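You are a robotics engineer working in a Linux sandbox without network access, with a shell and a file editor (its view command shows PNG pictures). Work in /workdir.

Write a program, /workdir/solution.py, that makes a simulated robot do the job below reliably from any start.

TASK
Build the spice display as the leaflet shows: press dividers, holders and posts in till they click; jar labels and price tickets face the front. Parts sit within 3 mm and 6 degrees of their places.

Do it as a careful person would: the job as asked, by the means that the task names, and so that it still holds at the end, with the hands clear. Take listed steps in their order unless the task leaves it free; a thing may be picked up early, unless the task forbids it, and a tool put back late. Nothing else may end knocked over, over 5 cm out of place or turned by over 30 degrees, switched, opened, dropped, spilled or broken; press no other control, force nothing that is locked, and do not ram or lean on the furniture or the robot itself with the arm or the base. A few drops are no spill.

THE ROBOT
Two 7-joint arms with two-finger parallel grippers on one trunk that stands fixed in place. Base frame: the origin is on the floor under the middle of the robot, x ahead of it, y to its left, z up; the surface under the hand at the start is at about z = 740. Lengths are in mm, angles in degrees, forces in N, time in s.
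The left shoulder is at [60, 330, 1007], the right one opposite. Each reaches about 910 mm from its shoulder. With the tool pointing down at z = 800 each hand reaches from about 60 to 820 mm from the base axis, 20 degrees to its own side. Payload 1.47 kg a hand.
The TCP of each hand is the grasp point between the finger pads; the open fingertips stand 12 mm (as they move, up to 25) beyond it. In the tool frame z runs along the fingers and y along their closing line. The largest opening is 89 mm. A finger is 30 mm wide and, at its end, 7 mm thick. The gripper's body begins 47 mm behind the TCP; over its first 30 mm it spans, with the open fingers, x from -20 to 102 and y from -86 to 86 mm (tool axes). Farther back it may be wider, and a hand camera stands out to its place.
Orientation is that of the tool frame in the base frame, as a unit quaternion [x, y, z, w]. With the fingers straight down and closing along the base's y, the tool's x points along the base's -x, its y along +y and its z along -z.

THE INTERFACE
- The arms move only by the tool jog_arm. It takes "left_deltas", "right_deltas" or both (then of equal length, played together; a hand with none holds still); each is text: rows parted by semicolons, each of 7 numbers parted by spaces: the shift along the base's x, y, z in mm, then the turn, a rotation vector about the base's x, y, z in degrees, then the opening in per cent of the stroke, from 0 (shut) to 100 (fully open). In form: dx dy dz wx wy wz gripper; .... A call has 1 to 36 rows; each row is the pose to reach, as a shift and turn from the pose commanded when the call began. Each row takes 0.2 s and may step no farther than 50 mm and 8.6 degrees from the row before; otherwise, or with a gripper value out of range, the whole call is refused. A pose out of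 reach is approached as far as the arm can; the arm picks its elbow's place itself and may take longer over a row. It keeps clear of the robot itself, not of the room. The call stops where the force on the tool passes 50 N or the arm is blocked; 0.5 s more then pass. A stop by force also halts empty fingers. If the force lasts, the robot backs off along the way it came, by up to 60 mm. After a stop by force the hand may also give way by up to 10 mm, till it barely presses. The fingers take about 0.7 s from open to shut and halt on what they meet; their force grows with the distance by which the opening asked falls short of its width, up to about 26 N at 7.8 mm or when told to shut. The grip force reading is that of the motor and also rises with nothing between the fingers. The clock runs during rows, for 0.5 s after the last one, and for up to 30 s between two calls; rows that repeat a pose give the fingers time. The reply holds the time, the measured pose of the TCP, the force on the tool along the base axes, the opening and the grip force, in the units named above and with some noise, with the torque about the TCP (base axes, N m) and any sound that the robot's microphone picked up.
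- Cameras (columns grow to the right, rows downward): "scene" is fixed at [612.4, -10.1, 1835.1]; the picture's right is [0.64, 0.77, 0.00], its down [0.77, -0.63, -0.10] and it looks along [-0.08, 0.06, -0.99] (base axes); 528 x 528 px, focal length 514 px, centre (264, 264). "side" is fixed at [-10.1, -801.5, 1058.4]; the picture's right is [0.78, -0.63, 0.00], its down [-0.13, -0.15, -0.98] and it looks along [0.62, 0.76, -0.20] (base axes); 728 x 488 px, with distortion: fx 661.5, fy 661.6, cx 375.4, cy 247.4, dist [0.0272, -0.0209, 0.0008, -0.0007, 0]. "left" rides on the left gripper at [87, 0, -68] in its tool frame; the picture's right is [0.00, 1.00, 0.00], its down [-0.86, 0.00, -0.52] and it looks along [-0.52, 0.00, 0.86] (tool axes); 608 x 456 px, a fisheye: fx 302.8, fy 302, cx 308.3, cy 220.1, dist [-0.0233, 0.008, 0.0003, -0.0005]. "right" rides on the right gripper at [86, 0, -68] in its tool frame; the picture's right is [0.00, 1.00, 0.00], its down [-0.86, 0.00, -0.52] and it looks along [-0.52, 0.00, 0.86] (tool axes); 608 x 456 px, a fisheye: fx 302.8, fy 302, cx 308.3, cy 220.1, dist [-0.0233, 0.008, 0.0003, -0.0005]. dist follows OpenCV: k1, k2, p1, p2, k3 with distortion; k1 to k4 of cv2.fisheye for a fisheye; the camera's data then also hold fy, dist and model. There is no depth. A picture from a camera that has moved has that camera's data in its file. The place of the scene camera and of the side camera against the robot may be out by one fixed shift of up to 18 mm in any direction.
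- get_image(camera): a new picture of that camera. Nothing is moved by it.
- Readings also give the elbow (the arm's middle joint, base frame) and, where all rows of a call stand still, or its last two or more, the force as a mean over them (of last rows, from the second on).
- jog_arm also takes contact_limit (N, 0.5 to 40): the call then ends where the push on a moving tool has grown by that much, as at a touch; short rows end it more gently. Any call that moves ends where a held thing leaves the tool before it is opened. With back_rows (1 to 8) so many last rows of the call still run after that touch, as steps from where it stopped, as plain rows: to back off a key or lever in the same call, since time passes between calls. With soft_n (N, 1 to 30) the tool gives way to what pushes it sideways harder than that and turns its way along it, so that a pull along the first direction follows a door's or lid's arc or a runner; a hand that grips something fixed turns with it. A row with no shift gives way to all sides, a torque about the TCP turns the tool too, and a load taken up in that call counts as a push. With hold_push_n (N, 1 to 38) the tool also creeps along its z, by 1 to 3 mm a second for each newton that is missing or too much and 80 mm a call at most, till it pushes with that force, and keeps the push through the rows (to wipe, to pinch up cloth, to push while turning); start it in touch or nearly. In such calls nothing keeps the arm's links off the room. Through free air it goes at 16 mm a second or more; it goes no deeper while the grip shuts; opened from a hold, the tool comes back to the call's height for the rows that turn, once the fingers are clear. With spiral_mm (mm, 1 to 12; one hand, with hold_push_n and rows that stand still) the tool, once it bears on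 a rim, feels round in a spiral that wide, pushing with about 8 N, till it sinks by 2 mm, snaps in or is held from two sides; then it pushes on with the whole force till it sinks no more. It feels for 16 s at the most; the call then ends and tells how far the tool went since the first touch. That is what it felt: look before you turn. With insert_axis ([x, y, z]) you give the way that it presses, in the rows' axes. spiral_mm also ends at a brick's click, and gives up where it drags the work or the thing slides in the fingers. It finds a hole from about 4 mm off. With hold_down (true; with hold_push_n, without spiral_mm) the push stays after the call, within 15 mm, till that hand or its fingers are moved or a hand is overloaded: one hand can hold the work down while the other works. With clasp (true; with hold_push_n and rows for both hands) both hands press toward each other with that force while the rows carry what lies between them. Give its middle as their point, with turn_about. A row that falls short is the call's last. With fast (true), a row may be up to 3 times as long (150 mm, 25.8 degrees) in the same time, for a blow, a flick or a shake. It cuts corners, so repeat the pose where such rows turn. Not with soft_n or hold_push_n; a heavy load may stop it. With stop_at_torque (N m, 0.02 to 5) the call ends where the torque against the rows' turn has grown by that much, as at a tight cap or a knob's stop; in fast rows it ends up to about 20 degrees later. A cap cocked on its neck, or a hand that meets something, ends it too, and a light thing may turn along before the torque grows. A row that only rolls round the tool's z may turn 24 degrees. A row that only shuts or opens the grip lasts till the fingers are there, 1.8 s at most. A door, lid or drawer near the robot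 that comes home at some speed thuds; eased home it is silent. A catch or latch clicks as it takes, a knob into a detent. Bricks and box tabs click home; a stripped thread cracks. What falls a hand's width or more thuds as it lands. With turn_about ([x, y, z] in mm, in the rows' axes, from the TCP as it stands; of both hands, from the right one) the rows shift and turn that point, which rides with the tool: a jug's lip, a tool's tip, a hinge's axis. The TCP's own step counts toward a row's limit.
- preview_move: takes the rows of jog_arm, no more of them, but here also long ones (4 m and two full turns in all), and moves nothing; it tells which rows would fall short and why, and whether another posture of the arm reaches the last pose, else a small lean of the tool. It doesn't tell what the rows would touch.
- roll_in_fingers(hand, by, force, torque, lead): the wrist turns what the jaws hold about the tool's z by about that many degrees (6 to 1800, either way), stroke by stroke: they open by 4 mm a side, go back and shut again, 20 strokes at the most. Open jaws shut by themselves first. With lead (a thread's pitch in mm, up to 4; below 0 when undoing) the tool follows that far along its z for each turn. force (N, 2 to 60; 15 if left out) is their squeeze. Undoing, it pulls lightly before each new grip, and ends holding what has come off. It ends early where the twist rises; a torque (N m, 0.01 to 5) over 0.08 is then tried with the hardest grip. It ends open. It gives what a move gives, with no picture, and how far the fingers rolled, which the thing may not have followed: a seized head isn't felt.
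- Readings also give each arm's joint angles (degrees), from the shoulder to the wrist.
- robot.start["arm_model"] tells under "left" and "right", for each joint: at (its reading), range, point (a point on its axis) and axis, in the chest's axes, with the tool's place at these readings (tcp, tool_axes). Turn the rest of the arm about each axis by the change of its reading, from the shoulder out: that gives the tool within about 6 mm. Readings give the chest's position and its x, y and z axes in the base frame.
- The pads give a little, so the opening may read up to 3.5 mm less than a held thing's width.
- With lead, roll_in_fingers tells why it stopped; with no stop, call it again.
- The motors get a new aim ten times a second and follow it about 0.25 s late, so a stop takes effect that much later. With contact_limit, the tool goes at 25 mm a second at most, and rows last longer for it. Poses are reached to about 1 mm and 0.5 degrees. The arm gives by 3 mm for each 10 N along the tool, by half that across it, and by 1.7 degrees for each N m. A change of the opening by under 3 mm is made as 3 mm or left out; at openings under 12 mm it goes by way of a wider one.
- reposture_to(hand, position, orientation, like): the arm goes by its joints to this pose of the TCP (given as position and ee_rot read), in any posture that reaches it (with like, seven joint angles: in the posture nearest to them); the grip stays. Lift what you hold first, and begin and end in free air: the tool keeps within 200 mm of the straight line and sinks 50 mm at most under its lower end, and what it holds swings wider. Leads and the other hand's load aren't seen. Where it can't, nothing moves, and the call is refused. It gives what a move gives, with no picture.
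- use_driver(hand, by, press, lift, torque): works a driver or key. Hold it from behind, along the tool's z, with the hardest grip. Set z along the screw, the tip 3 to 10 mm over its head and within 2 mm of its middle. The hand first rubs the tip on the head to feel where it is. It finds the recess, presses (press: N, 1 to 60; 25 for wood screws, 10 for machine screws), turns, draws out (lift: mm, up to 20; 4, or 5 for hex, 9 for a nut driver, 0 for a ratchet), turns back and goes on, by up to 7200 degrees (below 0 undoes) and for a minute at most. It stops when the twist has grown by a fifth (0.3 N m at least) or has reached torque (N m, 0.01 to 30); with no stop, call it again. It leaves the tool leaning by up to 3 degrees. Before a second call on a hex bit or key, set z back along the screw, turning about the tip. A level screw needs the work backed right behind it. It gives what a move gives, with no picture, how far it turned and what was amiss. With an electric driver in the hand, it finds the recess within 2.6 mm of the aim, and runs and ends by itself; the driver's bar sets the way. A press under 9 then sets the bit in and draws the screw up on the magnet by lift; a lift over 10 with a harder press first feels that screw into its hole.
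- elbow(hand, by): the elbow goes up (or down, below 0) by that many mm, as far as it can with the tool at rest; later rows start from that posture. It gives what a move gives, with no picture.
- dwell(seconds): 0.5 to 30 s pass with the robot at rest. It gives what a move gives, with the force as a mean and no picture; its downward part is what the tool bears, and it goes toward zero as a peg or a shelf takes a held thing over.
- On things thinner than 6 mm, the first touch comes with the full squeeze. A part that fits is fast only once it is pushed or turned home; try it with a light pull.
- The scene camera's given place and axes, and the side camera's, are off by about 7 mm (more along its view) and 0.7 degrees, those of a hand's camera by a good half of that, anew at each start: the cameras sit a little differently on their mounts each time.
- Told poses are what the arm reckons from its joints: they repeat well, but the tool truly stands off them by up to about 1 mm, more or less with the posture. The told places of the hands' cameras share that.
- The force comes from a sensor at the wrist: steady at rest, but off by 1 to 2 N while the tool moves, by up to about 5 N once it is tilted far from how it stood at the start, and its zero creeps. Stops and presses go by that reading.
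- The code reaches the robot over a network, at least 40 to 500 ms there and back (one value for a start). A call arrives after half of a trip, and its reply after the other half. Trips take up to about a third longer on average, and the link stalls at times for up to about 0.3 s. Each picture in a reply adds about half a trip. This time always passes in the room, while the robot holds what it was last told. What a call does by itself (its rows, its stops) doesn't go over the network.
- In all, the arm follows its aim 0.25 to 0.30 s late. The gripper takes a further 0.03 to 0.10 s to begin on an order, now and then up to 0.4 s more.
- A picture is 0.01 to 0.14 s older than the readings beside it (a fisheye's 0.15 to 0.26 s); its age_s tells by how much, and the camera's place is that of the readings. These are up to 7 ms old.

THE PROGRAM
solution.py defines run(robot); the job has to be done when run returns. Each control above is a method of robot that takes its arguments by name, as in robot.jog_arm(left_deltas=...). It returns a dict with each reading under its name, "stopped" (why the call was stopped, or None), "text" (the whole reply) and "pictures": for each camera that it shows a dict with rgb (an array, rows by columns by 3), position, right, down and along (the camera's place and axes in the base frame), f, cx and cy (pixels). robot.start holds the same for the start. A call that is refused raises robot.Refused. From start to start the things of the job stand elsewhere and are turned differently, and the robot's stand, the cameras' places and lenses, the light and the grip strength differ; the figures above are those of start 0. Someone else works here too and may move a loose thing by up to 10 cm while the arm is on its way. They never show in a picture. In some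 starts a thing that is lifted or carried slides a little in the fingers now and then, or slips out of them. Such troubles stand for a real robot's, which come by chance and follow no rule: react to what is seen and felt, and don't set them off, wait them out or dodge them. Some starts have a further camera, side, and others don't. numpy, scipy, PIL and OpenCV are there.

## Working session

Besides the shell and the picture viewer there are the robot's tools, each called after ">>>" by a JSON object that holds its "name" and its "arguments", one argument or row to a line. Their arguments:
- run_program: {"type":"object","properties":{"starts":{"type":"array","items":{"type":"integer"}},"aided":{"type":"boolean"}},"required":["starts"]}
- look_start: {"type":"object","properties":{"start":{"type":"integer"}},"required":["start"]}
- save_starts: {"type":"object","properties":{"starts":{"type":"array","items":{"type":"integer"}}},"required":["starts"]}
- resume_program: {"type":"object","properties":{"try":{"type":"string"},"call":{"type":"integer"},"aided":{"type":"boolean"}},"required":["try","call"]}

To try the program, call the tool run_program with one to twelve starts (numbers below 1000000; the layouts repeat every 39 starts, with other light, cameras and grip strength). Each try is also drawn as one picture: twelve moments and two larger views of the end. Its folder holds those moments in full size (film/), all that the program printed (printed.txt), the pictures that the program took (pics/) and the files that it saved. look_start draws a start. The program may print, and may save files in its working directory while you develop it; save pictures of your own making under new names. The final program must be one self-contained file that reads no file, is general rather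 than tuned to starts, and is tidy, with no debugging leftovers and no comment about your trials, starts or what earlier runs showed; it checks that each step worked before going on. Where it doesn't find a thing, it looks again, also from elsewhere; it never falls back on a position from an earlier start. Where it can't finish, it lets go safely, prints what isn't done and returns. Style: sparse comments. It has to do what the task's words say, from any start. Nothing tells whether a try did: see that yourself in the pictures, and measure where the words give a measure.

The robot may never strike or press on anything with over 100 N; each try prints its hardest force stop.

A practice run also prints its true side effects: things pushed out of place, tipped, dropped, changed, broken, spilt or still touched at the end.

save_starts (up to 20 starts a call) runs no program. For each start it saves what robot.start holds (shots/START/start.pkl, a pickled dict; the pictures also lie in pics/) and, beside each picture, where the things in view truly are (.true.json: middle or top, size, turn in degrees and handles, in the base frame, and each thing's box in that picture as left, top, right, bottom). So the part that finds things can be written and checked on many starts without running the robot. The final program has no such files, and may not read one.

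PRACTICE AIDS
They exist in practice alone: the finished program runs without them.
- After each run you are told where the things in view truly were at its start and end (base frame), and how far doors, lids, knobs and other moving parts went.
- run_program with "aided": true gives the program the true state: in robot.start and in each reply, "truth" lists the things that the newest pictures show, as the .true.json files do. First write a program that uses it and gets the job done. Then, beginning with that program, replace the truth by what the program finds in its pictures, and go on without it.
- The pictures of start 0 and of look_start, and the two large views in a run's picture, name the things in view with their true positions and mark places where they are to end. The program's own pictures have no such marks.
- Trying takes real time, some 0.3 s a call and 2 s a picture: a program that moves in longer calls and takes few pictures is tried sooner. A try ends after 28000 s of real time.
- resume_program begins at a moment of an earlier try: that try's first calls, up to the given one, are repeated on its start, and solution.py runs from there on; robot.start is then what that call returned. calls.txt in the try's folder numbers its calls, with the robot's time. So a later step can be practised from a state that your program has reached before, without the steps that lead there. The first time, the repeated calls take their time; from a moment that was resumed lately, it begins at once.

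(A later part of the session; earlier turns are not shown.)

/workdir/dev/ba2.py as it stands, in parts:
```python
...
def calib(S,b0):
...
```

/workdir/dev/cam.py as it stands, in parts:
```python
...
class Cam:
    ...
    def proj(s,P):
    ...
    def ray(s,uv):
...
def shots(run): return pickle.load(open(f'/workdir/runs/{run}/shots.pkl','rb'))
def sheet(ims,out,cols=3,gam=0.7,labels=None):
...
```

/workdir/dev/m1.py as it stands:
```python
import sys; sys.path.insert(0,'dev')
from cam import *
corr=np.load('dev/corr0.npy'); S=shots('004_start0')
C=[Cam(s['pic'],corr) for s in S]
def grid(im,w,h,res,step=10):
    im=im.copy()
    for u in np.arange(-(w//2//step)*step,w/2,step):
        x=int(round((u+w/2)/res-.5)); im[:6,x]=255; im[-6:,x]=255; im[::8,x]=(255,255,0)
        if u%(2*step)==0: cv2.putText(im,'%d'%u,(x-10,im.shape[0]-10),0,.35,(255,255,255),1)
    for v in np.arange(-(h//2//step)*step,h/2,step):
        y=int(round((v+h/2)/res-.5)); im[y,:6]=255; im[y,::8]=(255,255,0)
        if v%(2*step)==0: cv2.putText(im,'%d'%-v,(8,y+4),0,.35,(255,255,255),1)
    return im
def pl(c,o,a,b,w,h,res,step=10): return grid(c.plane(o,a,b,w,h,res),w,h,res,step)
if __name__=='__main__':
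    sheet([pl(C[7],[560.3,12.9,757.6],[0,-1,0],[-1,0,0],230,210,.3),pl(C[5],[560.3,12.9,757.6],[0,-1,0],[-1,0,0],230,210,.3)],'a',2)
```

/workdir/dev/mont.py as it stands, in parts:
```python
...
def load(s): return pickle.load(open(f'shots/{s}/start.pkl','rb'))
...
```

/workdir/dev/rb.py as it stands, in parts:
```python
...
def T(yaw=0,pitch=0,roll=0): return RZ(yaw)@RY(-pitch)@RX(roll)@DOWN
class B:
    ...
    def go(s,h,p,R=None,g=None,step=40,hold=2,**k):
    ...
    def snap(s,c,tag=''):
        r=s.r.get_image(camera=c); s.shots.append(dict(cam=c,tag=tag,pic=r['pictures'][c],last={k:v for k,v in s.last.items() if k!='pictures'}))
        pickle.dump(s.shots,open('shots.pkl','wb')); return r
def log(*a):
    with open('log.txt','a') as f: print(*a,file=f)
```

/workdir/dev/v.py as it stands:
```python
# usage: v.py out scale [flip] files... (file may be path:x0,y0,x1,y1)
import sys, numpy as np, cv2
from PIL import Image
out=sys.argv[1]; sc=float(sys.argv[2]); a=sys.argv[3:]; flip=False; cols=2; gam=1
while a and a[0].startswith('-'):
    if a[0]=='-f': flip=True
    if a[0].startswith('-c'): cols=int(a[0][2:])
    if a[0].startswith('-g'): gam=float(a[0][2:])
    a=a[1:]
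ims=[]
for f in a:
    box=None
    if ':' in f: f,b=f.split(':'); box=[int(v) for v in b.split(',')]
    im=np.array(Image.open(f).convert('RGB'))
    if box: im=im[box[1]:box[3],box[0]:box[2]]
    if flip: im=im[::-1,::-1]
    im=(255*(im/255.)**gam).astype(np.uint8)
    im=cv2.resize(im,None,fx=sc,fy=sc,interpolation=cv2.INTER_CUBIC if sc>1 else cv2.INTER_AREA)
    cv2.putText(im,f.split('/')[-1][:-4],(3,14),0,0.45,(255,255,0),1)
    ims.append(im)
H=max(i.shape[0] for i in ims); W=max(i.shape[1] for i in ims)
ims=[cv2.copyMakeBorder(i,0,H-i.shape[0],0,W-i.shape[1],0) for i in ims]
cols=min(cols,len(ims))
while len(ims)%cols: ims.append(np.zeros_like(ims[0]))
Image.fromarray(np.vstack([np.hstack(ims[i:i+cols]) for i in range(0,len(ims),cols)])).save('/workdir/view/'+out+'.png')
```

View /workdir/view/a.png

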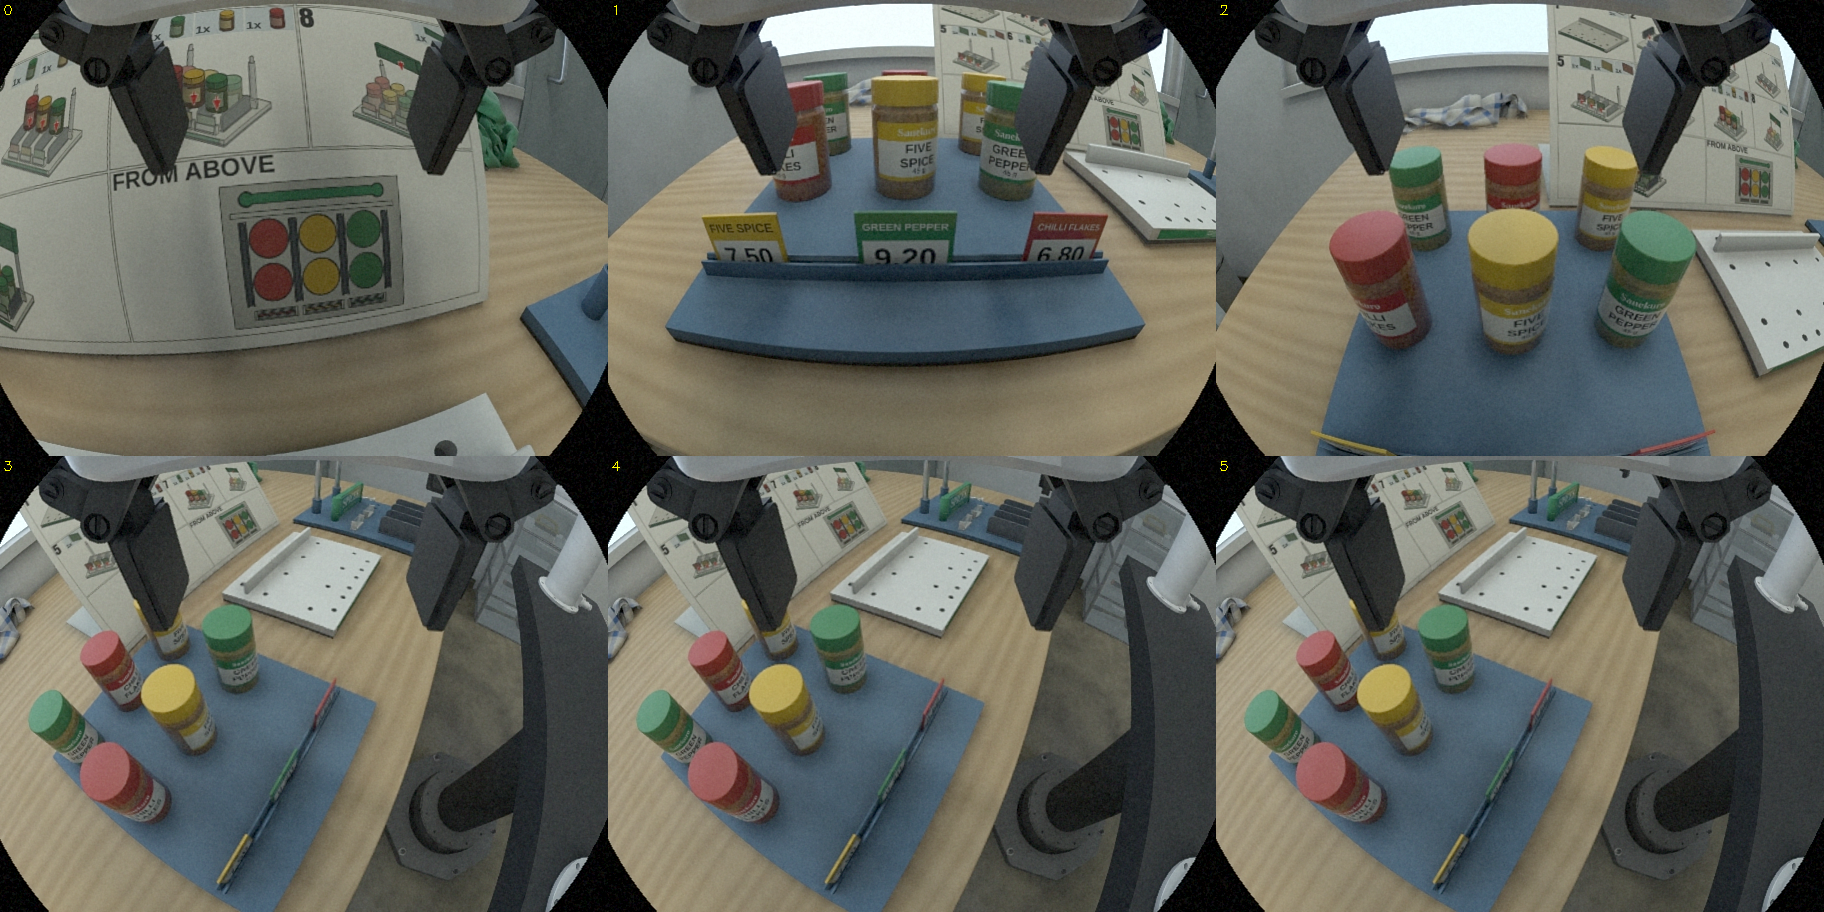

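```bash
cd /workdir; cut -c1-75 runs/005_start0/log.txt | head -24; python3 -c "
import sys; sys.path.insert(0,'dev')
from cam import *
for s in shots('005_start0')[:20]:
    L=s['last']; R=Rot.from_quat(L['left_ee_rot']).as_matrix()@np.diag([-1,1,-1]); print(Rot.from_matrix(R).as_euler('ZYX',degrees=True).round(), L['left_joint angles'])
print(shots('005_start0')[19]['last']['text'][-700:])
"
```

```text
right [ 350 -400 1050] -> [349.4, -400.5, 1049.9] None 2.4 F [0.3, 0.1, 0.1
left [560  10 880] -> [560.0, 10.1, 880.2] None 4.9 F [0.0, -0.1, -0.3] gap
left [560  10 950] -> [559.0, 9.6, 930.0] None 9.4 F [0.2, 0.0, -0.2] gap 8
left [560  10 860] -> [559.8, 10.2, 931.2] None 12.0 F [-0.3, -0.1, 0.0] ga
left [560  10 950] -> [559.7, 10.2, 931.1] None 13.8 F [0.0, 0.0, -0.2] gap
left [550  10 860] -> [559.8, 10.2, 931.1] None 15.5 F [0.0, 0.1, -0.2] gap
left [540  10 900] -> [559.8, 10.2, 931.1] None 17.3 F [0.0, 0.0, -0.1] gap
left [540  10 950] -> [559.8, 10.2, 931.1] None 19.1 F [0.0, -0.1, 0.0] gap
left [540  10 950] -> [559.8, 10.2, 931.1] None 20.8 F [-0.1, -0.1, 0.0] ga
left [540  10 950] -> [539.7, 10.0, 949.4] None 24.4 F [0.1, 0.2, 0.0] gap 
left [660   0 900] -> [660.3, -0.2, 900.2] None 27.2 F [-1.4, 0.1, -0.1] ga
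left [710 -10 880] -> [709.9, -10.3, 879.8] None 29.5 F [-1.2, 0.2, 0.0] ga
left [725 -30 850] -> [724.7, -29.5, 850.0] None 31.6 F [-1.5, 0.3, -0.2] g
left [700 -10 900] -> [700.5, -10.3, 900.3] None 34.0 F [-1.2, 0.3, -0.2] g
left [450 200 950] -> [450.3, 199.9, 950.4] None 37.8 F [0.0, -0.3, -0.1] g
left [440 310 830] -> [439.4, 310.3, 829.9] None 40.1 F [-1.4, 0.1, -0.3] g
left [440 240 830] -> [440.5, 239.9, 830.3] None 42.6 F [-1.4, 0.2, -0.5] g
left [530 310 900] -> [530.1, 309.9, 900.0] None 45.4 F [-1.2, 0.0, -0.4] g
left [450 310 950] -> [449.6, 309.9, 949.9] None 47.9 F [0.1, 0.1, -0.2] ga
left [450 310 950] -> [449.1, 309.4, 950.4] None 51.4 F [-0.2, 0.0, 0.2] ga
left [450 310 850] -> [448.3, 308.8, 949.1] None 53.2 F [0.3, 0.2, 0.1] gap
left [ 450  310 1000] -> [448.3, 308.6, 950.2] None 55.0 F [0.2, 0.2, 0.0] 
left [ 420  130 1030] -> [445.1, 297.5, 955.9] None 56.1 F [-0.3, 0.3, 0.2]
right [ 420 -120  920] -> [420.3, -120.4, 920.1] None 59.9 F [0.1, 0.0, 0.4
[0. 0. 0.] [39.9, 28.6, -8.9, 93.2, 5.0, 58.6, -150.5]
[-66.  -0.  -0.] [-13.7, 87.2, 113.0, 83.3, -89.6, 113.0, -175.4]
[-66.  -0.  -0.] [-13.7, 87.1, 113.1, 83.2, -89.5, 113.1, -175.5]
[-66.  -0.  -0.] [-13.7, 87.1, 113.0, 83.2, -89.5, 113.1, -175.5]
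[-66.  -0.  -0.] [-13.7, 87.1, 113.0, 83.2, -89.5, 113.1, -175.5]
[-66.  -0.  -0.] [-13.7, 87.1, 113.0, 83.2, -89.5, 113.1, -175.5]
[-66.  -0.  -0.] [-13.7, 87.1, 113.0, 83.2, -89.5, 113.1, -175.5]
[-66.  -0.  -0.] [-13.7, 87.1, 113.0, 83.2, -89.5, 113.1, -175.5]
[-0. -0.  0.] [-14.4, 85.6, 114.3, 86.0, -87.3, 114.8, -107.0]
[-10. -19.  -0.] [-15.6, 89.6, 106.3, 84.0, -107.7, 95.3, -124.8]
[-10. -20.   0.] [-8.3, 89.8, 104.3, 69.3, -110.5, 90.3, -131.3]
[-10. -25.   0.] [-6.9, 91.9, 100.5, 68.6, -115.0, 83.0, -129.4]
[-10. -20.  -0.] [-8.9, 88.4, 105.7, 70.9, -109.0, 92.4, -130.8]
[ -0. -25.  -0.] [-99.9, 97.4, 97.0, 159.4, -107.2, 86.2, -122.0]
[  0. -25.   0.] [-83.1, 94.8, 98.5, 156.9, -108.1, 90.6, -107.8]
[  0. -20.  -0.] [-78.9, 92.6, 109.1, 135.4, -94.9, 93.7, -125.2]
[-0.  0.  0.] [-75.0, 85.5, 118.8, 127.4, -68.0, 109.7, -122.7]
[-61.  -0.   0.] [-47.5, 117.8, 142.3, 125.5, -87.2, 147.1, -175.6]
[-61.   0.   0.] [-47.5, 117.9, 142.0, 125.7, -87.2, 147.1, -175.4]
[-63.  -3.  -1.] [-48.1, 117.8, 142.4, 126.1, -84.8, 144.1, -175.4]
06, 0.02, 0.16]
left_ft_torque: [0.0, 0.02, 0.0]
left_finger_gap: 88.8
left_finger_force: 0.0
left_joint angles: [-48.1, 117.8, 142.4, 126.1, -84.8, 144.1, -175.4]
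left_elbow: [270.1, 515.9, 906.9]
right_position: [420.3, -120.4, 920.1]
right_ee_rot: [0.0, 1.0, 0.0, 0.001]
right_contact_force: [0.1, 0.0, 0.4]
right_mean force: [0.49, 0.28, 0.24]
right_ft_torque: [0.01, 0.03, 0.0]
right_finger_gap: 88.8
right_finger_force: 0.1
right_joint angles: [97.2, -16.1, -64.0, 132.1, -17.4, 56.3, -136.1]
right_elbow: [113.8, -382.9, 1294.9]
right joints allow a turn about the tool's z of: [320.0, -70.0]
chest position: [-0.0, -0.0, 1007.1]
chest axes: [[1.0, 0.0, 0.0], [0.0, 1.0, 0.0], [0.0, 0.0, 1.0]]
```

```bash
cd /workdir; cat > dev/leaf.py <<'E'
import sys; sys.path.insert(0,'dev')
from cam import *
from m1 import grid
from scipy.optimize import least_squares
from scipy import ndimage as ni
S=shots('005_start0'); c=Cam(S[11]['pic'])
# corners in flipped picture: TL,TR,BR,BL
uv=np.array([(219,187),(397,176),(404,304),(235,329)],float); uv=np.array([607,455])-uv
d=c.ray(uv)@c.R; n=d[:,:2]/d[:,2:]
def rect(n,res=.25,w=250,h=200):
    Hm=cv2.getPerspectiveTransform(np.float32([(-110,-85),(110,-85),(110,85),(-110,85)]),np.float32(n))
    u=(np.arange(int(w/res))+.5)*res-w/2; v=(np.arange(int(h/res))+.5)*res-h/2
    U,V=np.meshgrid(u,v); q=np.stack([U,V,np.ones_like(U)],-1)@Hm.T
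    m=c.proj(c.p+q@c.R.T).astype(np.float32); return cv2.remap(c.rgb,m[...,0],m[...,1],cv2.INTER_CUBIC),Hm
for it in range(3):
    im,Hm=rect(n); g=cv2.GaussianBlur(im.astype(np.float32).mean(2),(0,0),2); lines=[]
    for ax,pos in [(0,-85),(1,110),(0,85),(1,-110)]:
        pts=[]
        for t in np.linspace(-.9,.9,25):
            s=np.linspace(-3,3,61)+pos
            u,v=(np.full(61,t*110),s) if ax==0 else (s,np.full(61,t*85))
            p=ni.map_coordinates(g,[(v+100)/.25-.5,(u+125)/.25-.5],order=1); k=p.argmin(); pts.append((u[k],v[k]))
        pts=np.array(pts); m=pts.mean(0); nn=np.linalg.svd(pts-m)[2][1]; lines.append(np.r_[nn,-nn@m])
    cs=np.array([np.cross(lines[i-1],lines[i]) for i in range(4)])@Hm.T; n=cs[:,:2]/cs[:,2:]
im,Hm=rect(n)
f=im.astype(np.float32); sat=(f.max(2)-f.min(2))/f.max(2); l,k=ni.label(ni.binary_opening(cv2.GaussianBlur(sat,(0,0),2)>.3,iterations=6))
for i in range(1,k+1):
    y,x=np.nonzero(l==i)
    if len(x)>2000: print('x %.1f y %.1f w %.1f h %.1f'%(-((y.mean()+.5)*.25-100),-((x.mean()+.5)*.25-125),np.ptp(x)*.25,np.ptp(y)*.25))
sheet([grid(im,250,200,.25)],'a')
E
python3 dev/leaf.py
```

```text
x 68.5 y -0.2 w 177.2 h 17.8
x 21.0 y -0.2 w 47.5 h 46.8
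x 21.0 y 58.1 w 45.8 h 46.0
x 21.0 y -58.6 w 44.8 h 45.0
x -31.3 y -0.2 w 47.2 h 46.8
x -31.4 y 58.2 w 46.5 h 46.2
x -31.4 y -58.6 w 45.5 h 45.5
```

View /workdir/view/a.png

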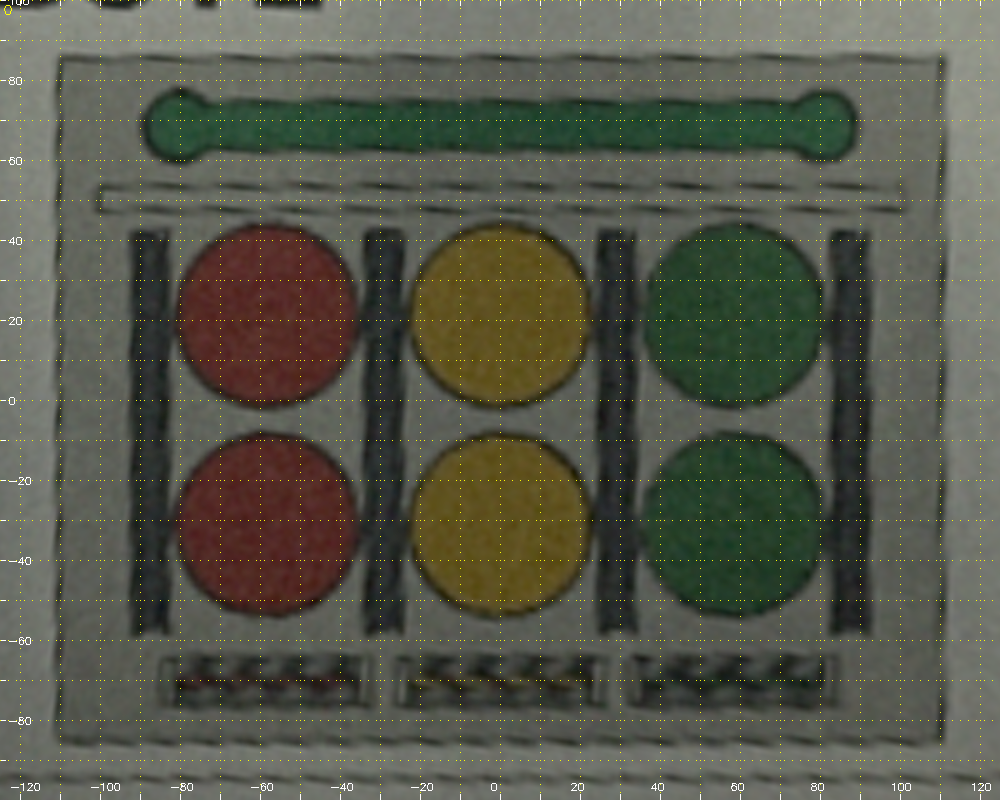

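```bash
cd /workdir
cat > dev/kin.py <<'E'
import numpy as np
from scipy.spatial.transform import Rotation as Rot
def skew(a): return np.array([[0,-a[2],a[1]],[a[2],0,-a[0]],[-a[1],a[0],0.]])
class Arm:
    def __init__(s,start,h):
        m=start['arm_model'][h]; o=np.array(start['chest position']); A=np.array(start['chest axes']).T
        s.q0=np.radians(m['at']); s.lim=np.radians(m['range']); s.P=np.array(m['point'])@A.T+o
        s.A=np.array(m['axis'])@A.T; s.A/=np.linalg.norm(s.A,axis=1)[:,None]; s.tcp=A@m['tcp']+o; s.R0=Rot.from_matrix(A@np.array(m['tool_axes']).T).as_matrix()
        s.K=np.array([skew(a) for a in s.A]); s.K2=s.K@s.K
    def fk(s,q):
        d=q-s.q0; E=np.eye(3)+np.sin(d)[:,None,None]*s.K+(1-np.cos(d))[:,None,None]*s.K2
        R=np.eye(3); t=np.zeros(3); P=np.empty((7,3)); A=np.empty((7,3))
        for i in range(7):
            P[i]=R@s.P[i]+t; A[i]=R@s.A[i]; R=R@E[i]; t=P[i]-R@s.P[i]
        return R@s.tcp+t,R@s.R0,P,A
    def ik(s,p,R,q,n=30,pref=None,gain=0.):
        q=q.copy()
        for _ in range(n):
            x,X,P,A=s.fk(q); e=np.r_[(p-x)/300,Rot.from_matrix(R@X.T).as_rotvec()]
            J=np.r_[np.cross(A,x-P).T/300,A.T]; Ji=J.T@np.linalg.inv(J@J.T+1e-4*np.eye(6)); dq=Ji@e
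            if pref is not None: dq+=gain*(np.eye(7)-Ji@J)@(pref-q)
            q=q+dq*min(1,.4/(abs(dq).max()+1e-9))
            if abs(dq).max()<1e-4: break
        return q,np.linalg.norm(e)
E
cat > dev/t_kin.py <<'E'
import sys; sys.path.insert(0,'dev')
from kin import *; from cam import *
st=pickle.load(open('shots/0/start.pkl','rb')); a=Arm(st,'right'); S=shots('004_start0')
q=np.radians(st['right_joint angles']); p0=np.array(st['right_position']); R0=Rot.from_quat(st['right_ee_rot']).as_matrix()
for s in S:
    L=s['last']; qt=np.radians(L['right_joint angles']); p=np.array(L['right_position']); R=Rot.from_quat(L['right_ee_rot']).as_matrix()
    w=Rot.from_matrix(R@R0.T).as_rotvec()
    for t in np.linspace(0,1,15)[1:]: q,e=a.ik(p0+(p-p0)*t,Rot.from_rotvec(w*t).as_matrix()@R0,q)
    x,X,P,A=a.fk(qt); print((x-p).round(1),np.degrees(qt).round(),np.degrees(q-qt).round(),P[3,2].round(),np.linalg.norm(P[4]-P[0]).round()); q=qt; p0=p; R0=R
E
python3 dev/t_kin.py
```

```text
[0.  0.2 0.1] [  70.   40.  -48.   88.   32.   66. -164.] [ 1.  1. -2. -0.  1.  1. -1.] 1208.0 546.0
[-0.1  0.2  0.3] [  65.   42.  -46.   92.   33.   60. -170.] [ 1.  1. -1. -0.  1.  0. -0.] 1200.0 535.0
[-0.4  0.7  0.5] [  58.   53.  -39.   69.   36.   78. -161.] [ 0.  0. -0. -0.  0.  0. -0.] 1151.0 598.0
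[-0.5  0.3 -0.5] [  55.   42.  -39.   66.   32.   99. -161.] [ 0.  0. -1. -0.  0.  0. -0.] 1196.0 604.0
[0.2 0.3 0.1] [  74.   42.  -54.   87.   35.   70. -121.] [-1. -1.  1.  0. -1. -1.  1.] 1205.0 552.0
[-0.1 -0.1 -0.4] [ 77.  49. -60.  89.  44.  68. -82.] [-0. -0.  1.  0. -1. -0.  0.] 1180.0 544.0
[0.2 0.3 0.4] [ 79.  50. -67.  85.  47.  76. -37.] [ 1.  1. -1.  0.  1.  0. -0.] 1179.0 556.0
[ 0.1 -0.1 -0.2] [ 83.  57. -71.  90.  56.  74.   4.] [-0. -0.  0.  0. -0. -0.  0.] 1151.0 541.0
[-0.   0.2  0. ] [112.  58. -85. 116.  61.  48.   3.] [-0. -0.  0.  0. -0. -0.  0.] 1158.0 450.0
[0.1 0.3 0.5] [ 77.  43. -64.  82.  39.  78. -78.] [ 0.  0. -0.  0.  0.  0. -0.] 1204.0 566.0
[-0.2  0.3  0.6] [  69.   36.  -48.   82.   27.   74. -161.] [-0.  0. -0. -0.  0.  0. -0.] 1223.0 566.0
[ 0.2 -0.4 -0. ] [  10.   34.   29.   92.  -18.   58. -176.] [ 54.   3. -68.  -1.  44.   2. -27.] 1224.0 534.0
[-0.3  0.1 -0.3] [  30.   19.   10.  123.  -46.   26. -101.] [ 1. -0. -1.  0.  0. -0. -0.] 1267.0 420.0
[0.3 1.1 0.3] [  -3.    8.    8.  108.    1.   83. -175.] [-1.  0.  1.  0. -0.  0. -0.] 1290.0 478.0
[-0.2  0.2 -0.4] [  -2.    1.    8.  137.    0.   42. -175.] [-0.  0. -0. -0.  0.  0. -0.] 1299.0 358.0
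[-0.3  0.9  0.3] [   1.   14.    8.  128.   -8.   29. -164.] [ 0.  0. -0. -0.  0. -0. -0.] 1279.0 398.0
[0.1 0.5 0.3] [ -14.   21.   15.  114.   -6.   52. -176.] [ 7. -0. -8. -0.  4. -0. -3.] 1263.0 458.0
[0.1 0.3 0. ] [ -38.   29.   30.  112.  -21.   44. -176.] [ 17.  -3. -19.   1.  13.  -2.  -9.] 1240.0 466.0
[ 0.1  0.2 -0.2] [ -58.   22.   56.  102.  -20.   66. -176.] [ 17.  -6. -21.   0.  10.  -2.  -7.] 1267.0 501.0
[0.6 1.  0.6] [-45.  18.  40. 102. -13.  65. -91.] [-1.  0.  1.  0. -1.  0.  0.] 1274.0 501.0
[ 0.8 -0.2  0.3] [-36.   2.  44. 137. -29.  48. -61.] [-1. -0.  1.  0.  0. -0. -0.] 1298.0 357.0
[ 0.4 -0.1  0.2] [-38. -13.  37. 130.   8.  60. -97.] [ 3.  0. -3.  0. -1. -0.  1.] 1302.0 386.0
[ 0.1 -0.  -0.4] [-35.   8.  42. 110.  -6.  63.   9.] [-3.  0.  4.  0. -1.  0.  0.] 1291.0 470.0
[ 0.2 -0.1  0.2] [-38. -10.  44. 137.   9.  25.  -2.] [ 3.  0. -3.  0. -1. -0.  1.] 1302.0 355.0
```

```bash
cd /workdir; cat >> dev/rb.py <<'E'
def turn(b,h,p,yaws,**k):
    for y in yaws: r=b.go(h,p,T(y),hold=0,**k)
    return r
E
cat > solution.py <<'E'
import sys; sys.path.insert(0,'/workdir/dev')
from rb import *
def run(robot):
    b=B(robot); h='left'
    b.go('right',[350,-400,1050],T(-30))
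    b.go(h,[540,10,900],T(0,20)); b.snap(h,'base')
    b.go(h,[550,10,860],T(90)); b.snap(h,'base')
    b.go(h,[550,10,860],T(180)); b.snap(h,'base')
    b.go(h,[550,10,950],T(180,-20)); b.snap(h,'base')
    b.go(h,[550,10,900],T(270)); b.snap(h,'base')
    b.go(h,[450,60,1030],T(270,59))
    for yaw,g in [(-180,100),(-180,0),(-90,0),(-90,15),(-90,55),(-90,100)]:
        b.go('right',[450,-120,915],T(yaw),g=g,hold=6) if yaw!=-180 or g!=100 else turn(b,'right',[450,-120,915],[-90,-180,-180])
        b.snap(h,'grip'); b.snap('right','own')
    r=robot.reposture_to(hand='right',position=[480,-290,950],orientation=list(Rot.from_matrix(T(-180)).as_quat()),like=[10,0,0,120,0,60,0]); log(r['text']); b.last=r
    r=robot.elbow(hand='left',by=100); log(r['text']); b.last=r
E
```

```text
(no output)
```

>>> {"name": "run_program", "arguments": {
  "starts": [0]
}}

```text
start 0: the program ran to its end; ended at 56 s after 34 calls; force stops 0; side effects: none; picture: runs/006_start0/film.png
truly, at the start (base frame, mm): header sign middle [614.0, -290.0, 779.0], turned -90.0 degrees; red price ticket middle [448.0, 230.0, 770.0], turned -90.0 degrees; chilli flake jar middle [648.0, 310.0, 794.0], turned -76.0 degrees; chilli flake jar middle [548.0, 390.0, 794.0], turned -112.0 degrees; yellow price ticket middle [448.0, 390.0, 770.0], turned -90.0 degrees; five spice jar middle [648.0, 230.0, 794.0], turned -82.0 degrees; five spice jar middle [548.0, 310.0, 794.0], turned -65.0 degrees; green price ticket middle [448.0, 310.0, 770.0], turned -90.0 degrees; green pepper jar middle [648.0, 390.0, 794.0], turned -100.0 degrees; green pepper jar middle [548.0, 230.0, 794.0], turned -107.0 degrees; lane divider middle [468.0, -212.0, 768.0], turned -90.0 degrees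; lane divider middle [468.0, -264.0, 768.0], turned -90.0 degrees; lane divider middle [468.0, -316.0, 768.0], turned -90.0 degrees; lane divider middle [468.0, -368.0, 768.0], turned -90.0 degrees; ticket holder middle [563.0, -208.0, 758.0], turned -90.0 degrees; ticket holder middle [563.0, -290.0, 758.0], turned -90.0 degrees
truly, at the end (base frame, mm): header sign middle [614.0, -290.0, 779.0], turned -90.0 degrees; red price ticket middle [448.0, 230.0, 770.0], turned -90.0 degrees; chilli flake jar middle [648.0, 310.0, 794.0], turned -76.0 degrees; chilli flake jar middle [548.0, 390.0, 794.0], turned -112.0 degrees; yellow price ticket middle [448.0, 390.0, 770.0], turned -90.0 degrees; five spice jar middle [648.0, 230.0, 794.0], turned -82.0 degrees; five spice jar middle [548.0, 310.0, 794.0], turned -65.0 degrees; green price ticket middle [448.0, 310.0, 770.0], turned -90.0 degrees; green pepper jar middle [648.0, 390.0, 794.0], turned -100.0 degrees; green pepper jar middle [548.0, 230.0, 794.0], turned -107.0 degrees; lane divider middle [468.0, -212.0, 768.0], turned -90.0 degrees; lane divider middle [468.0, -264.0, 768.0], turned -90.0 degrees; lane divider middle [468.0, -316.0, 768.0], turned -90.0 degrees; lane divider middle [468.0, -368.0, 768.0], turned -90.0 degrees; ticket holder middle [563.0, -208.0, 758.0], turned -90.0 degrees; ticket holder middle [563.0, -290.0, 758.0], turned -90.0 degrees
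```

```bash
cd /workdir; grep -E "^t:|joint angles|elbow|position" runs/006_start0/log.txt | grep -v chest; tail -4 runs/006_start0/calls.txt; cat > dev/g1.py <<'E'
import sys; sys.path.insert(0,'dev')
from ba2 import *
from m1 import pl
S=shots('006_start0'); x=calib(S[:5],[568,13,758,0]); np.save('dev/corr0L.npy',x[:6])
ims=[]
for i in (5,9,11,13,15):
    L=S[i]['last']; p=np.array(L['right_position']); c=Cam(S[i]['pic'],x[:6]); print(L['right_finger_gap'],p,L['left_position'])
    ims.append(pl(c,p+[0,0,60],[-1,0,0],[0,0,-1],240,200,.4))
sheet(ims,'a',3,gam=.5)
E
python3 dev/g1.py
```

```text
t: 54.6
left_position: [450.0, 59.5, 1029.8]
left_joint angles: [72.1, -18.7, -53.1, 134.6, 56.6, 50.6, 72.4]
left_elbow: [80.1, 404.1, 1295.0]
right_position: [479.6, -290.5, 950.4]
right_joint angles: [8.6, -8.0, -3.2, 128.6, -0.2, 59.4, 5.8]
right_elbow: [70.9, -330.9, 1304.1]
t: 56.0
left_position: [450.1, 59.8, 1030.0]
left_joint angles: [61.8, -15.1, -44.4, 134.1, 60.5, 54.3, 70.0]
left_elbow: [73.1, 383.2, 1300.0]
right_position: [479.7, -290.1, 950.1]
right_joint angles: [8.7, -8.0, -3.2, 128.6, -0.3, 59.4, 5.7]
right_elbow: [70.9, -330.9, 1304.1]
31 51.4 s get_image
32 52.0 s get_image
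33 54.6 s reposture_to
34 56.0 s elbow
[14, 16, 16, 16, 16] 0.13 [ 0.07 -0.66  6.07] [ 0.1  -0.23  0.12] [567.88  11.2  758.5 ] -0.07
88.8 [ 449.2 -120.3  915.3] [450.0, 59.6, 1029.8]
0.0 [ 450.5 -120.4  914.9] [450.0, 59.5, 1029.8]
12.7 [ 449.6 -119.5  915.2] [450.0, 59.5, 1029.9]
48.7 [ 450.4 -120.2  915.1] [450.0, 59.6, 1029.9]
88.8 [ 449.4 -119.6  915.2] [450.0, 59.5, 1029.9]
```

View /workdir/view/a.png

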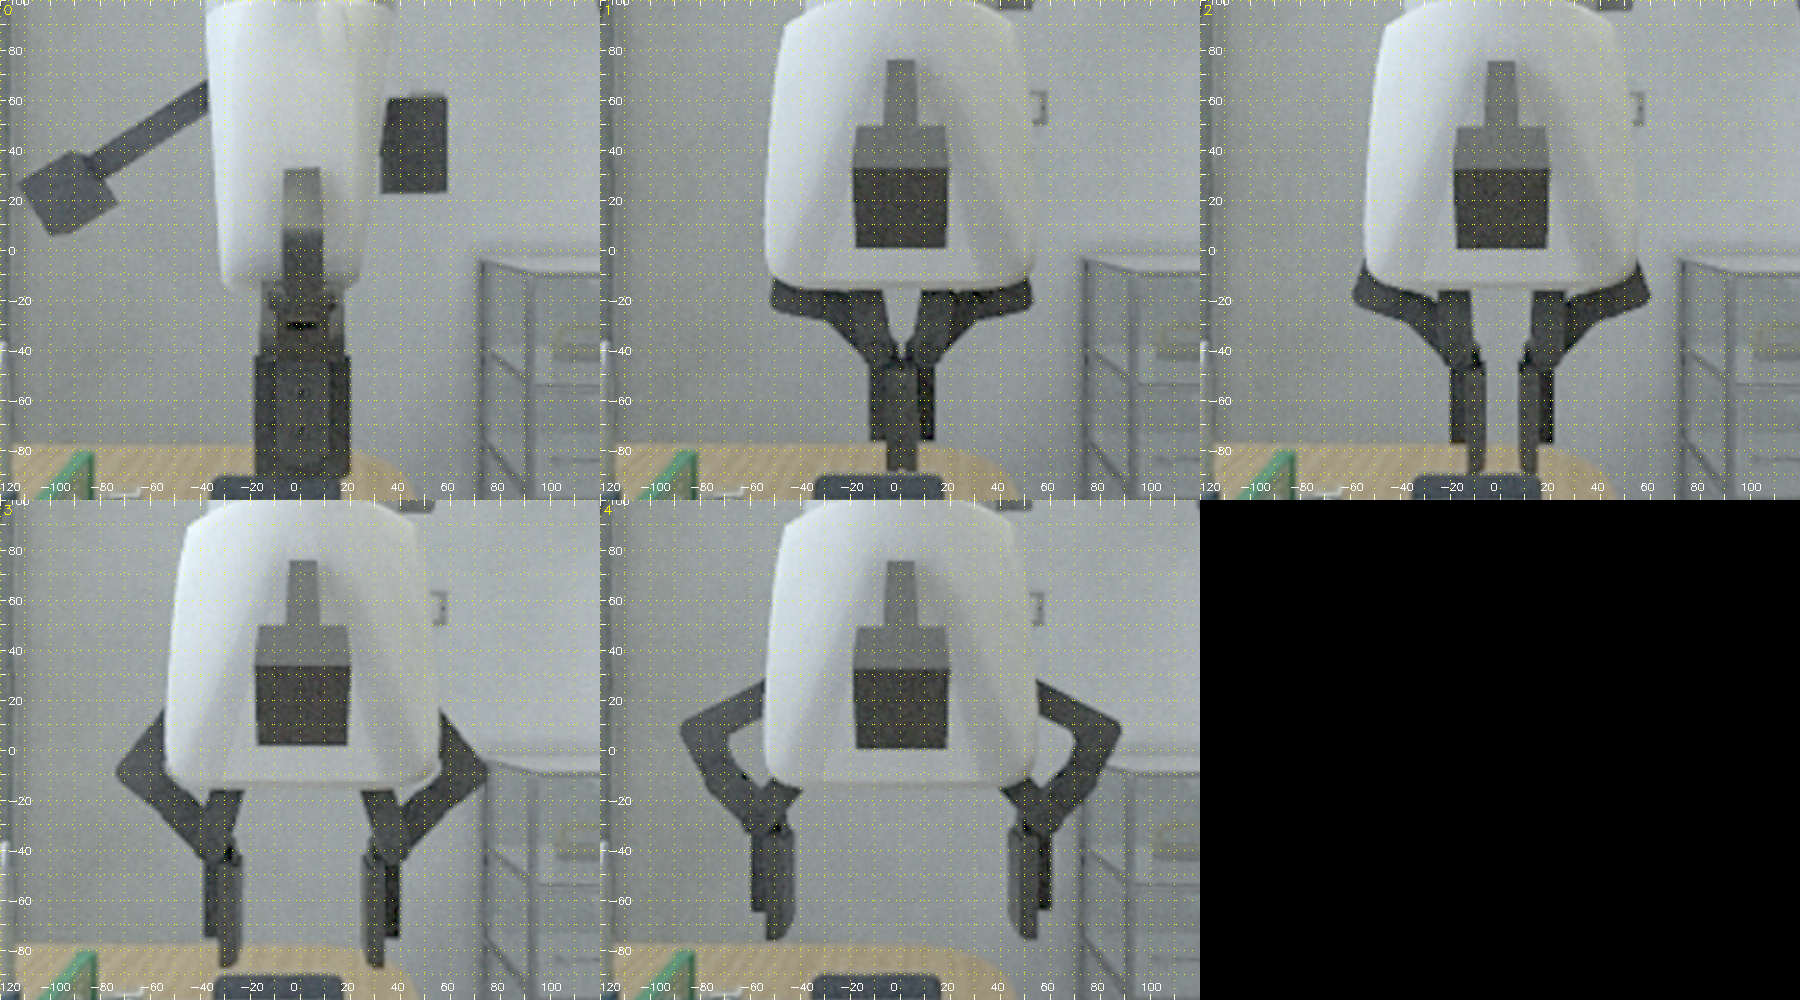

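```bash
cd /workdir
cat > dev/m2.py <<'E'
import sys; sys.path.insert(0,'dev')
from m1 import *
sheet([pl(C[13],[560,-290,752],[0,-1,0],[-1,0,0],320,340,.5),pl(C[22],[560,-290,752],[0,-1,0],[-1,0,0],320,340,.5),pl(C[23],[560,-290,752],[0,-1,0],[-1,0,0],320,340,.5)],'a',3)
E
python3 dev/m2.py
```

```text
(no output)
```

View /workdir/view/a.png

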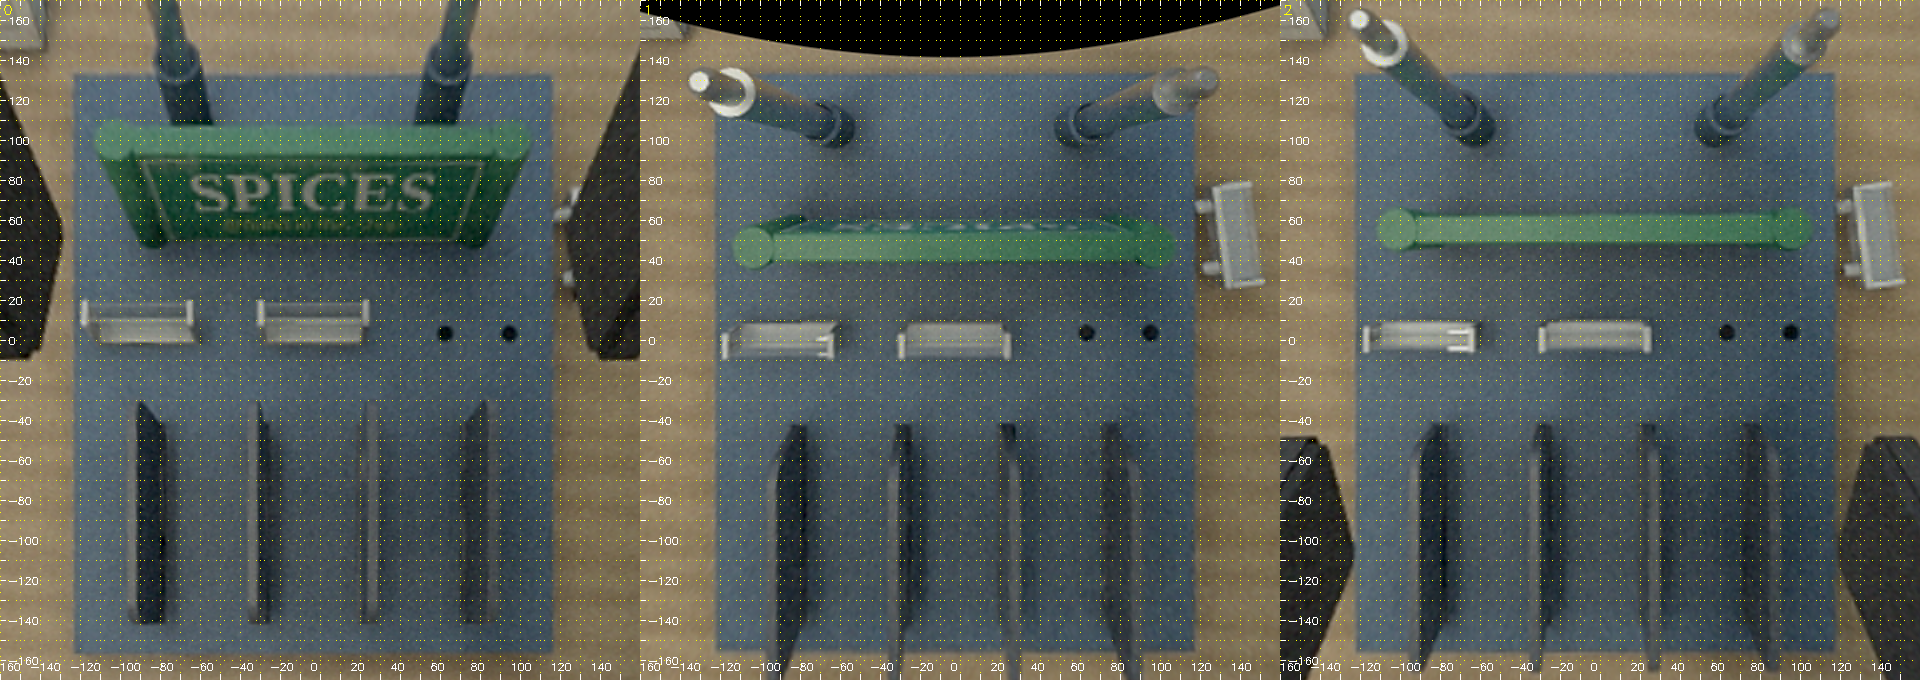

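```bash
cd /workdir; python3 -c "
import sys; sys.path.insert(0,'dev')
from cam import *
for run in ('004_start0','006_start0'):
  for s in shots(run)[:(24 if run[2]=='4' else 6)][::2]:
    L=s['last']; h=s['cam']; R=Rot.from_quat(L[h+'_ee_rot']).as_matrix(); c=Cam(s['pic']); print(h,((c.p-L[h+'_position'])@R).round(2),Rot.from_matrix(R.T@c.R).as_rotvec(degrees=True).round(2),(c.p-L[h+'_position']).round(1))
for k in range(8):
  st=pickle.load(open(f'shots/{k}/start.pkl','rb'))
  for h in ('left','right'):
    R=Rot.from_quat(st[h+'_ee_rot']).as_matrix(); c=Cam(st['pictures'][h]); print(k,h,((c.p-st[h+'_position'])@R).round(1),Rot.from_matrix(R.T@c.R).as_rotvec(degrees=True).round(1),c.f,c.c,c.k,c.rgb.shape)
"
```

```text
right [ 86.5   2.4 -67.4] [-24.45 -24.48  87.62] [-86.5   2.4  67.4]
right [ 86.47   2.2  -67.14] [-24.51 -24.36  87.66] [-73.2   2.5  81.4]
right [ 88.07   1.69 -67.62] [-24.41 -24.32  87.6 ] [-61.3  63.6  67.3]
right [ 88.56  -2.12 -67.47] [-24.41 -24.46  87.56] [61.3 63.7 67.7]
right [ 86.31  -2.91 -67.26] [-24.48 -24.31  87.63] [50.1  2.4 97.3]
right [ 86.67   2.73 -67.67] [-24.47 -24.47  87.69] [-86.4   3.   68. ]
right [ 86.7    2.59 -67.19] [-24.41 -24.52  87.66] [-106.9    2.6   24.6]
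right [ 86.67   2.67 -67.14] [-24.44 -24.56  87.64] [-86.4   2.4  67.5]
right [ 86.81   2.88 -67.36] [-24.44 -24.49  87.61] [-80.4   2.6  74.9]
right [ 86.43   2.84 -67.33] [-24.45 -24.5   87.68] [-86.3   2.8  67.5]
right [ 89.05   0.49 -68.12] [-24.39 -24.49  87.74] [  0.2 106.9  33.8]
right [ 86.48  -2.43 -67.35] [-24.38 -24.43  87.66] [86.2  2.6 67.7]
left [ 86.37   1.08 -68.76] [-24.38 -24.37  87.72] [-104.7    1.1   35. ]
left [ 86.3  -1.  -68.6] [-24.37 -24.32  87.76] [86.3  0.9 68.6]
left [ 87.5   -0.46 -68.43] [-24.36 -24.42  87.56] [-0.5 87.6 68.3]
0 left [ 86.7   1.3 -68.3] [-24.4 -24.5  87.6] [302.8 302. ] [308.3 220.1] [-0.0233  0.008   0.0003 -0.0005] (456, 608, 3)
0 right [ 86.5   2.7 -67.3] [-24.4 -24.4  87.6] [302.8 302. ] [308.3 220.1] [-0.0233  0.008   0.0003 -0.0005] (456, 608, 3)
1 left [ 87.3   1.1 -68.6] [-24.4 -24.4  87.5] [302.8 302. ] [308.3 220.1] [-0.0233  0.008   0.0003 -0.0005] (456, 608, 3)
1 right [ 87.3   2.5 -67.2] [-24.3 -24.4  87.6] [302.8 302. ] [308.3 220.1] [-0.0233  0.008   0.0003 -0.0005] (456, 608, 3)
2 left [ 86.5   0.8 -68.5] [-24.4 -24.5  87.6] [302.8 302. ] [308.3 220.1] [-0.0233  0.008   0.0003 -0.0005] (456, 608, 3)
2 right [ 86.1   2.2 -67.5] [-24.4 -24.4  87.6] [302.8 302. ] [308.3 220.1] [-0.0233  0.008   0.0003 -0.0005] (456, 608, 3)
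3 left [ 85.7   0.6 -68.3] [-24.4 -24.4  87.7] [302.8 302. ] [308.3 220.1] [-0.0233  0.008   0.0003 -0.0005] (456, 608, 3)
3 right [ 84.6   1.1 -67.3] [-24.4 -24.4  87.7] [302.8 302. ] [308.3 220.1] [-0.0233  0.008   0.0003 -0.0005] (456, 608, 3)
4 left [ 85.4  -0.  -68.4] [-24.4 -24.4  87.5] [302.8 302. ] [308.3 220.1] [-0.0233  0.008   0.0003 -0.0005] (456, 608, 3)
4 right [ 84.1  -0.1 -67.1] [-24.4 -24.5  87.6] [302.8 302. ] [308.3 220.1] [-0.0233  0.008   0.0003 -0.0005] (456, 608, 3)
5 left [ 85.5  -0.3 -68.4] [-24.4 -24.5  87.5] [302.8 302. ] [308.3 220.1] [-0.0233  0.008   0.0003 -0.0005] (456, 608, 3)
5 right [ 84.4  -0.9 -67.6] [-24.3 -24.4  87.5] [302.8 302. ] [308.3 220.1] [-0.0233  0.008   0.0003 -0.0005] (456, 608, 3)
6 left [ 87.9  -0.5 -68.5] [-24.5 -24.4  87.6] [302.8 302. ] [308.3 220.1] [-0.0233  0.008   0.0003 -0.0005] (456, 608, 3)
6 right [ 89.2  -0.6 -67.5] [-24.4 -24.4  87.6] [302.8 302. ] [308.3 220.1] [-0.0233  0.008   0.0003 -0.0005] (456, 608, 3)
7 left [ 85.6   0.5 -68. ] [-24.4 -24.5  87.7] [302.8 302. ] [308.3 220.1] [-0.0233  0.008   0.0003 -0.0005] (456, 608, 3)
7 right [ 84.7   0.6 -67.5] [-24.3 -24.6  87.7] [302.8 302. ] [308.3 220.1] [-0.0233  0.008   0.0003 -0.0005] (456, 608, 3)
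```

```bash
cd /workdir
cat > dev/m2.py <<'E'
import sys; sys.path.insert(0,'dev')
from m1 import *
for c in C: c.p=c.p-[0,2.6,-.6]
sheet([pl(C[14],[665,-230,830],[0,-1,0],[0,0,-1],80,170,.25),pl(C[18],[665,-350,830],[0,-1,0],[0,0,-1],80,170,.25),pl(C[20],[468,-316+2.5,770],[-1,0,0],[0,0,-1],130,170,.25),pl(C[17],[610,-425,746],[0,-1,0],[-1,0,0],60,85,.125)],'a',4,gam=.6)
E
python3 dev/m2.py
```

```text
(no output)
```

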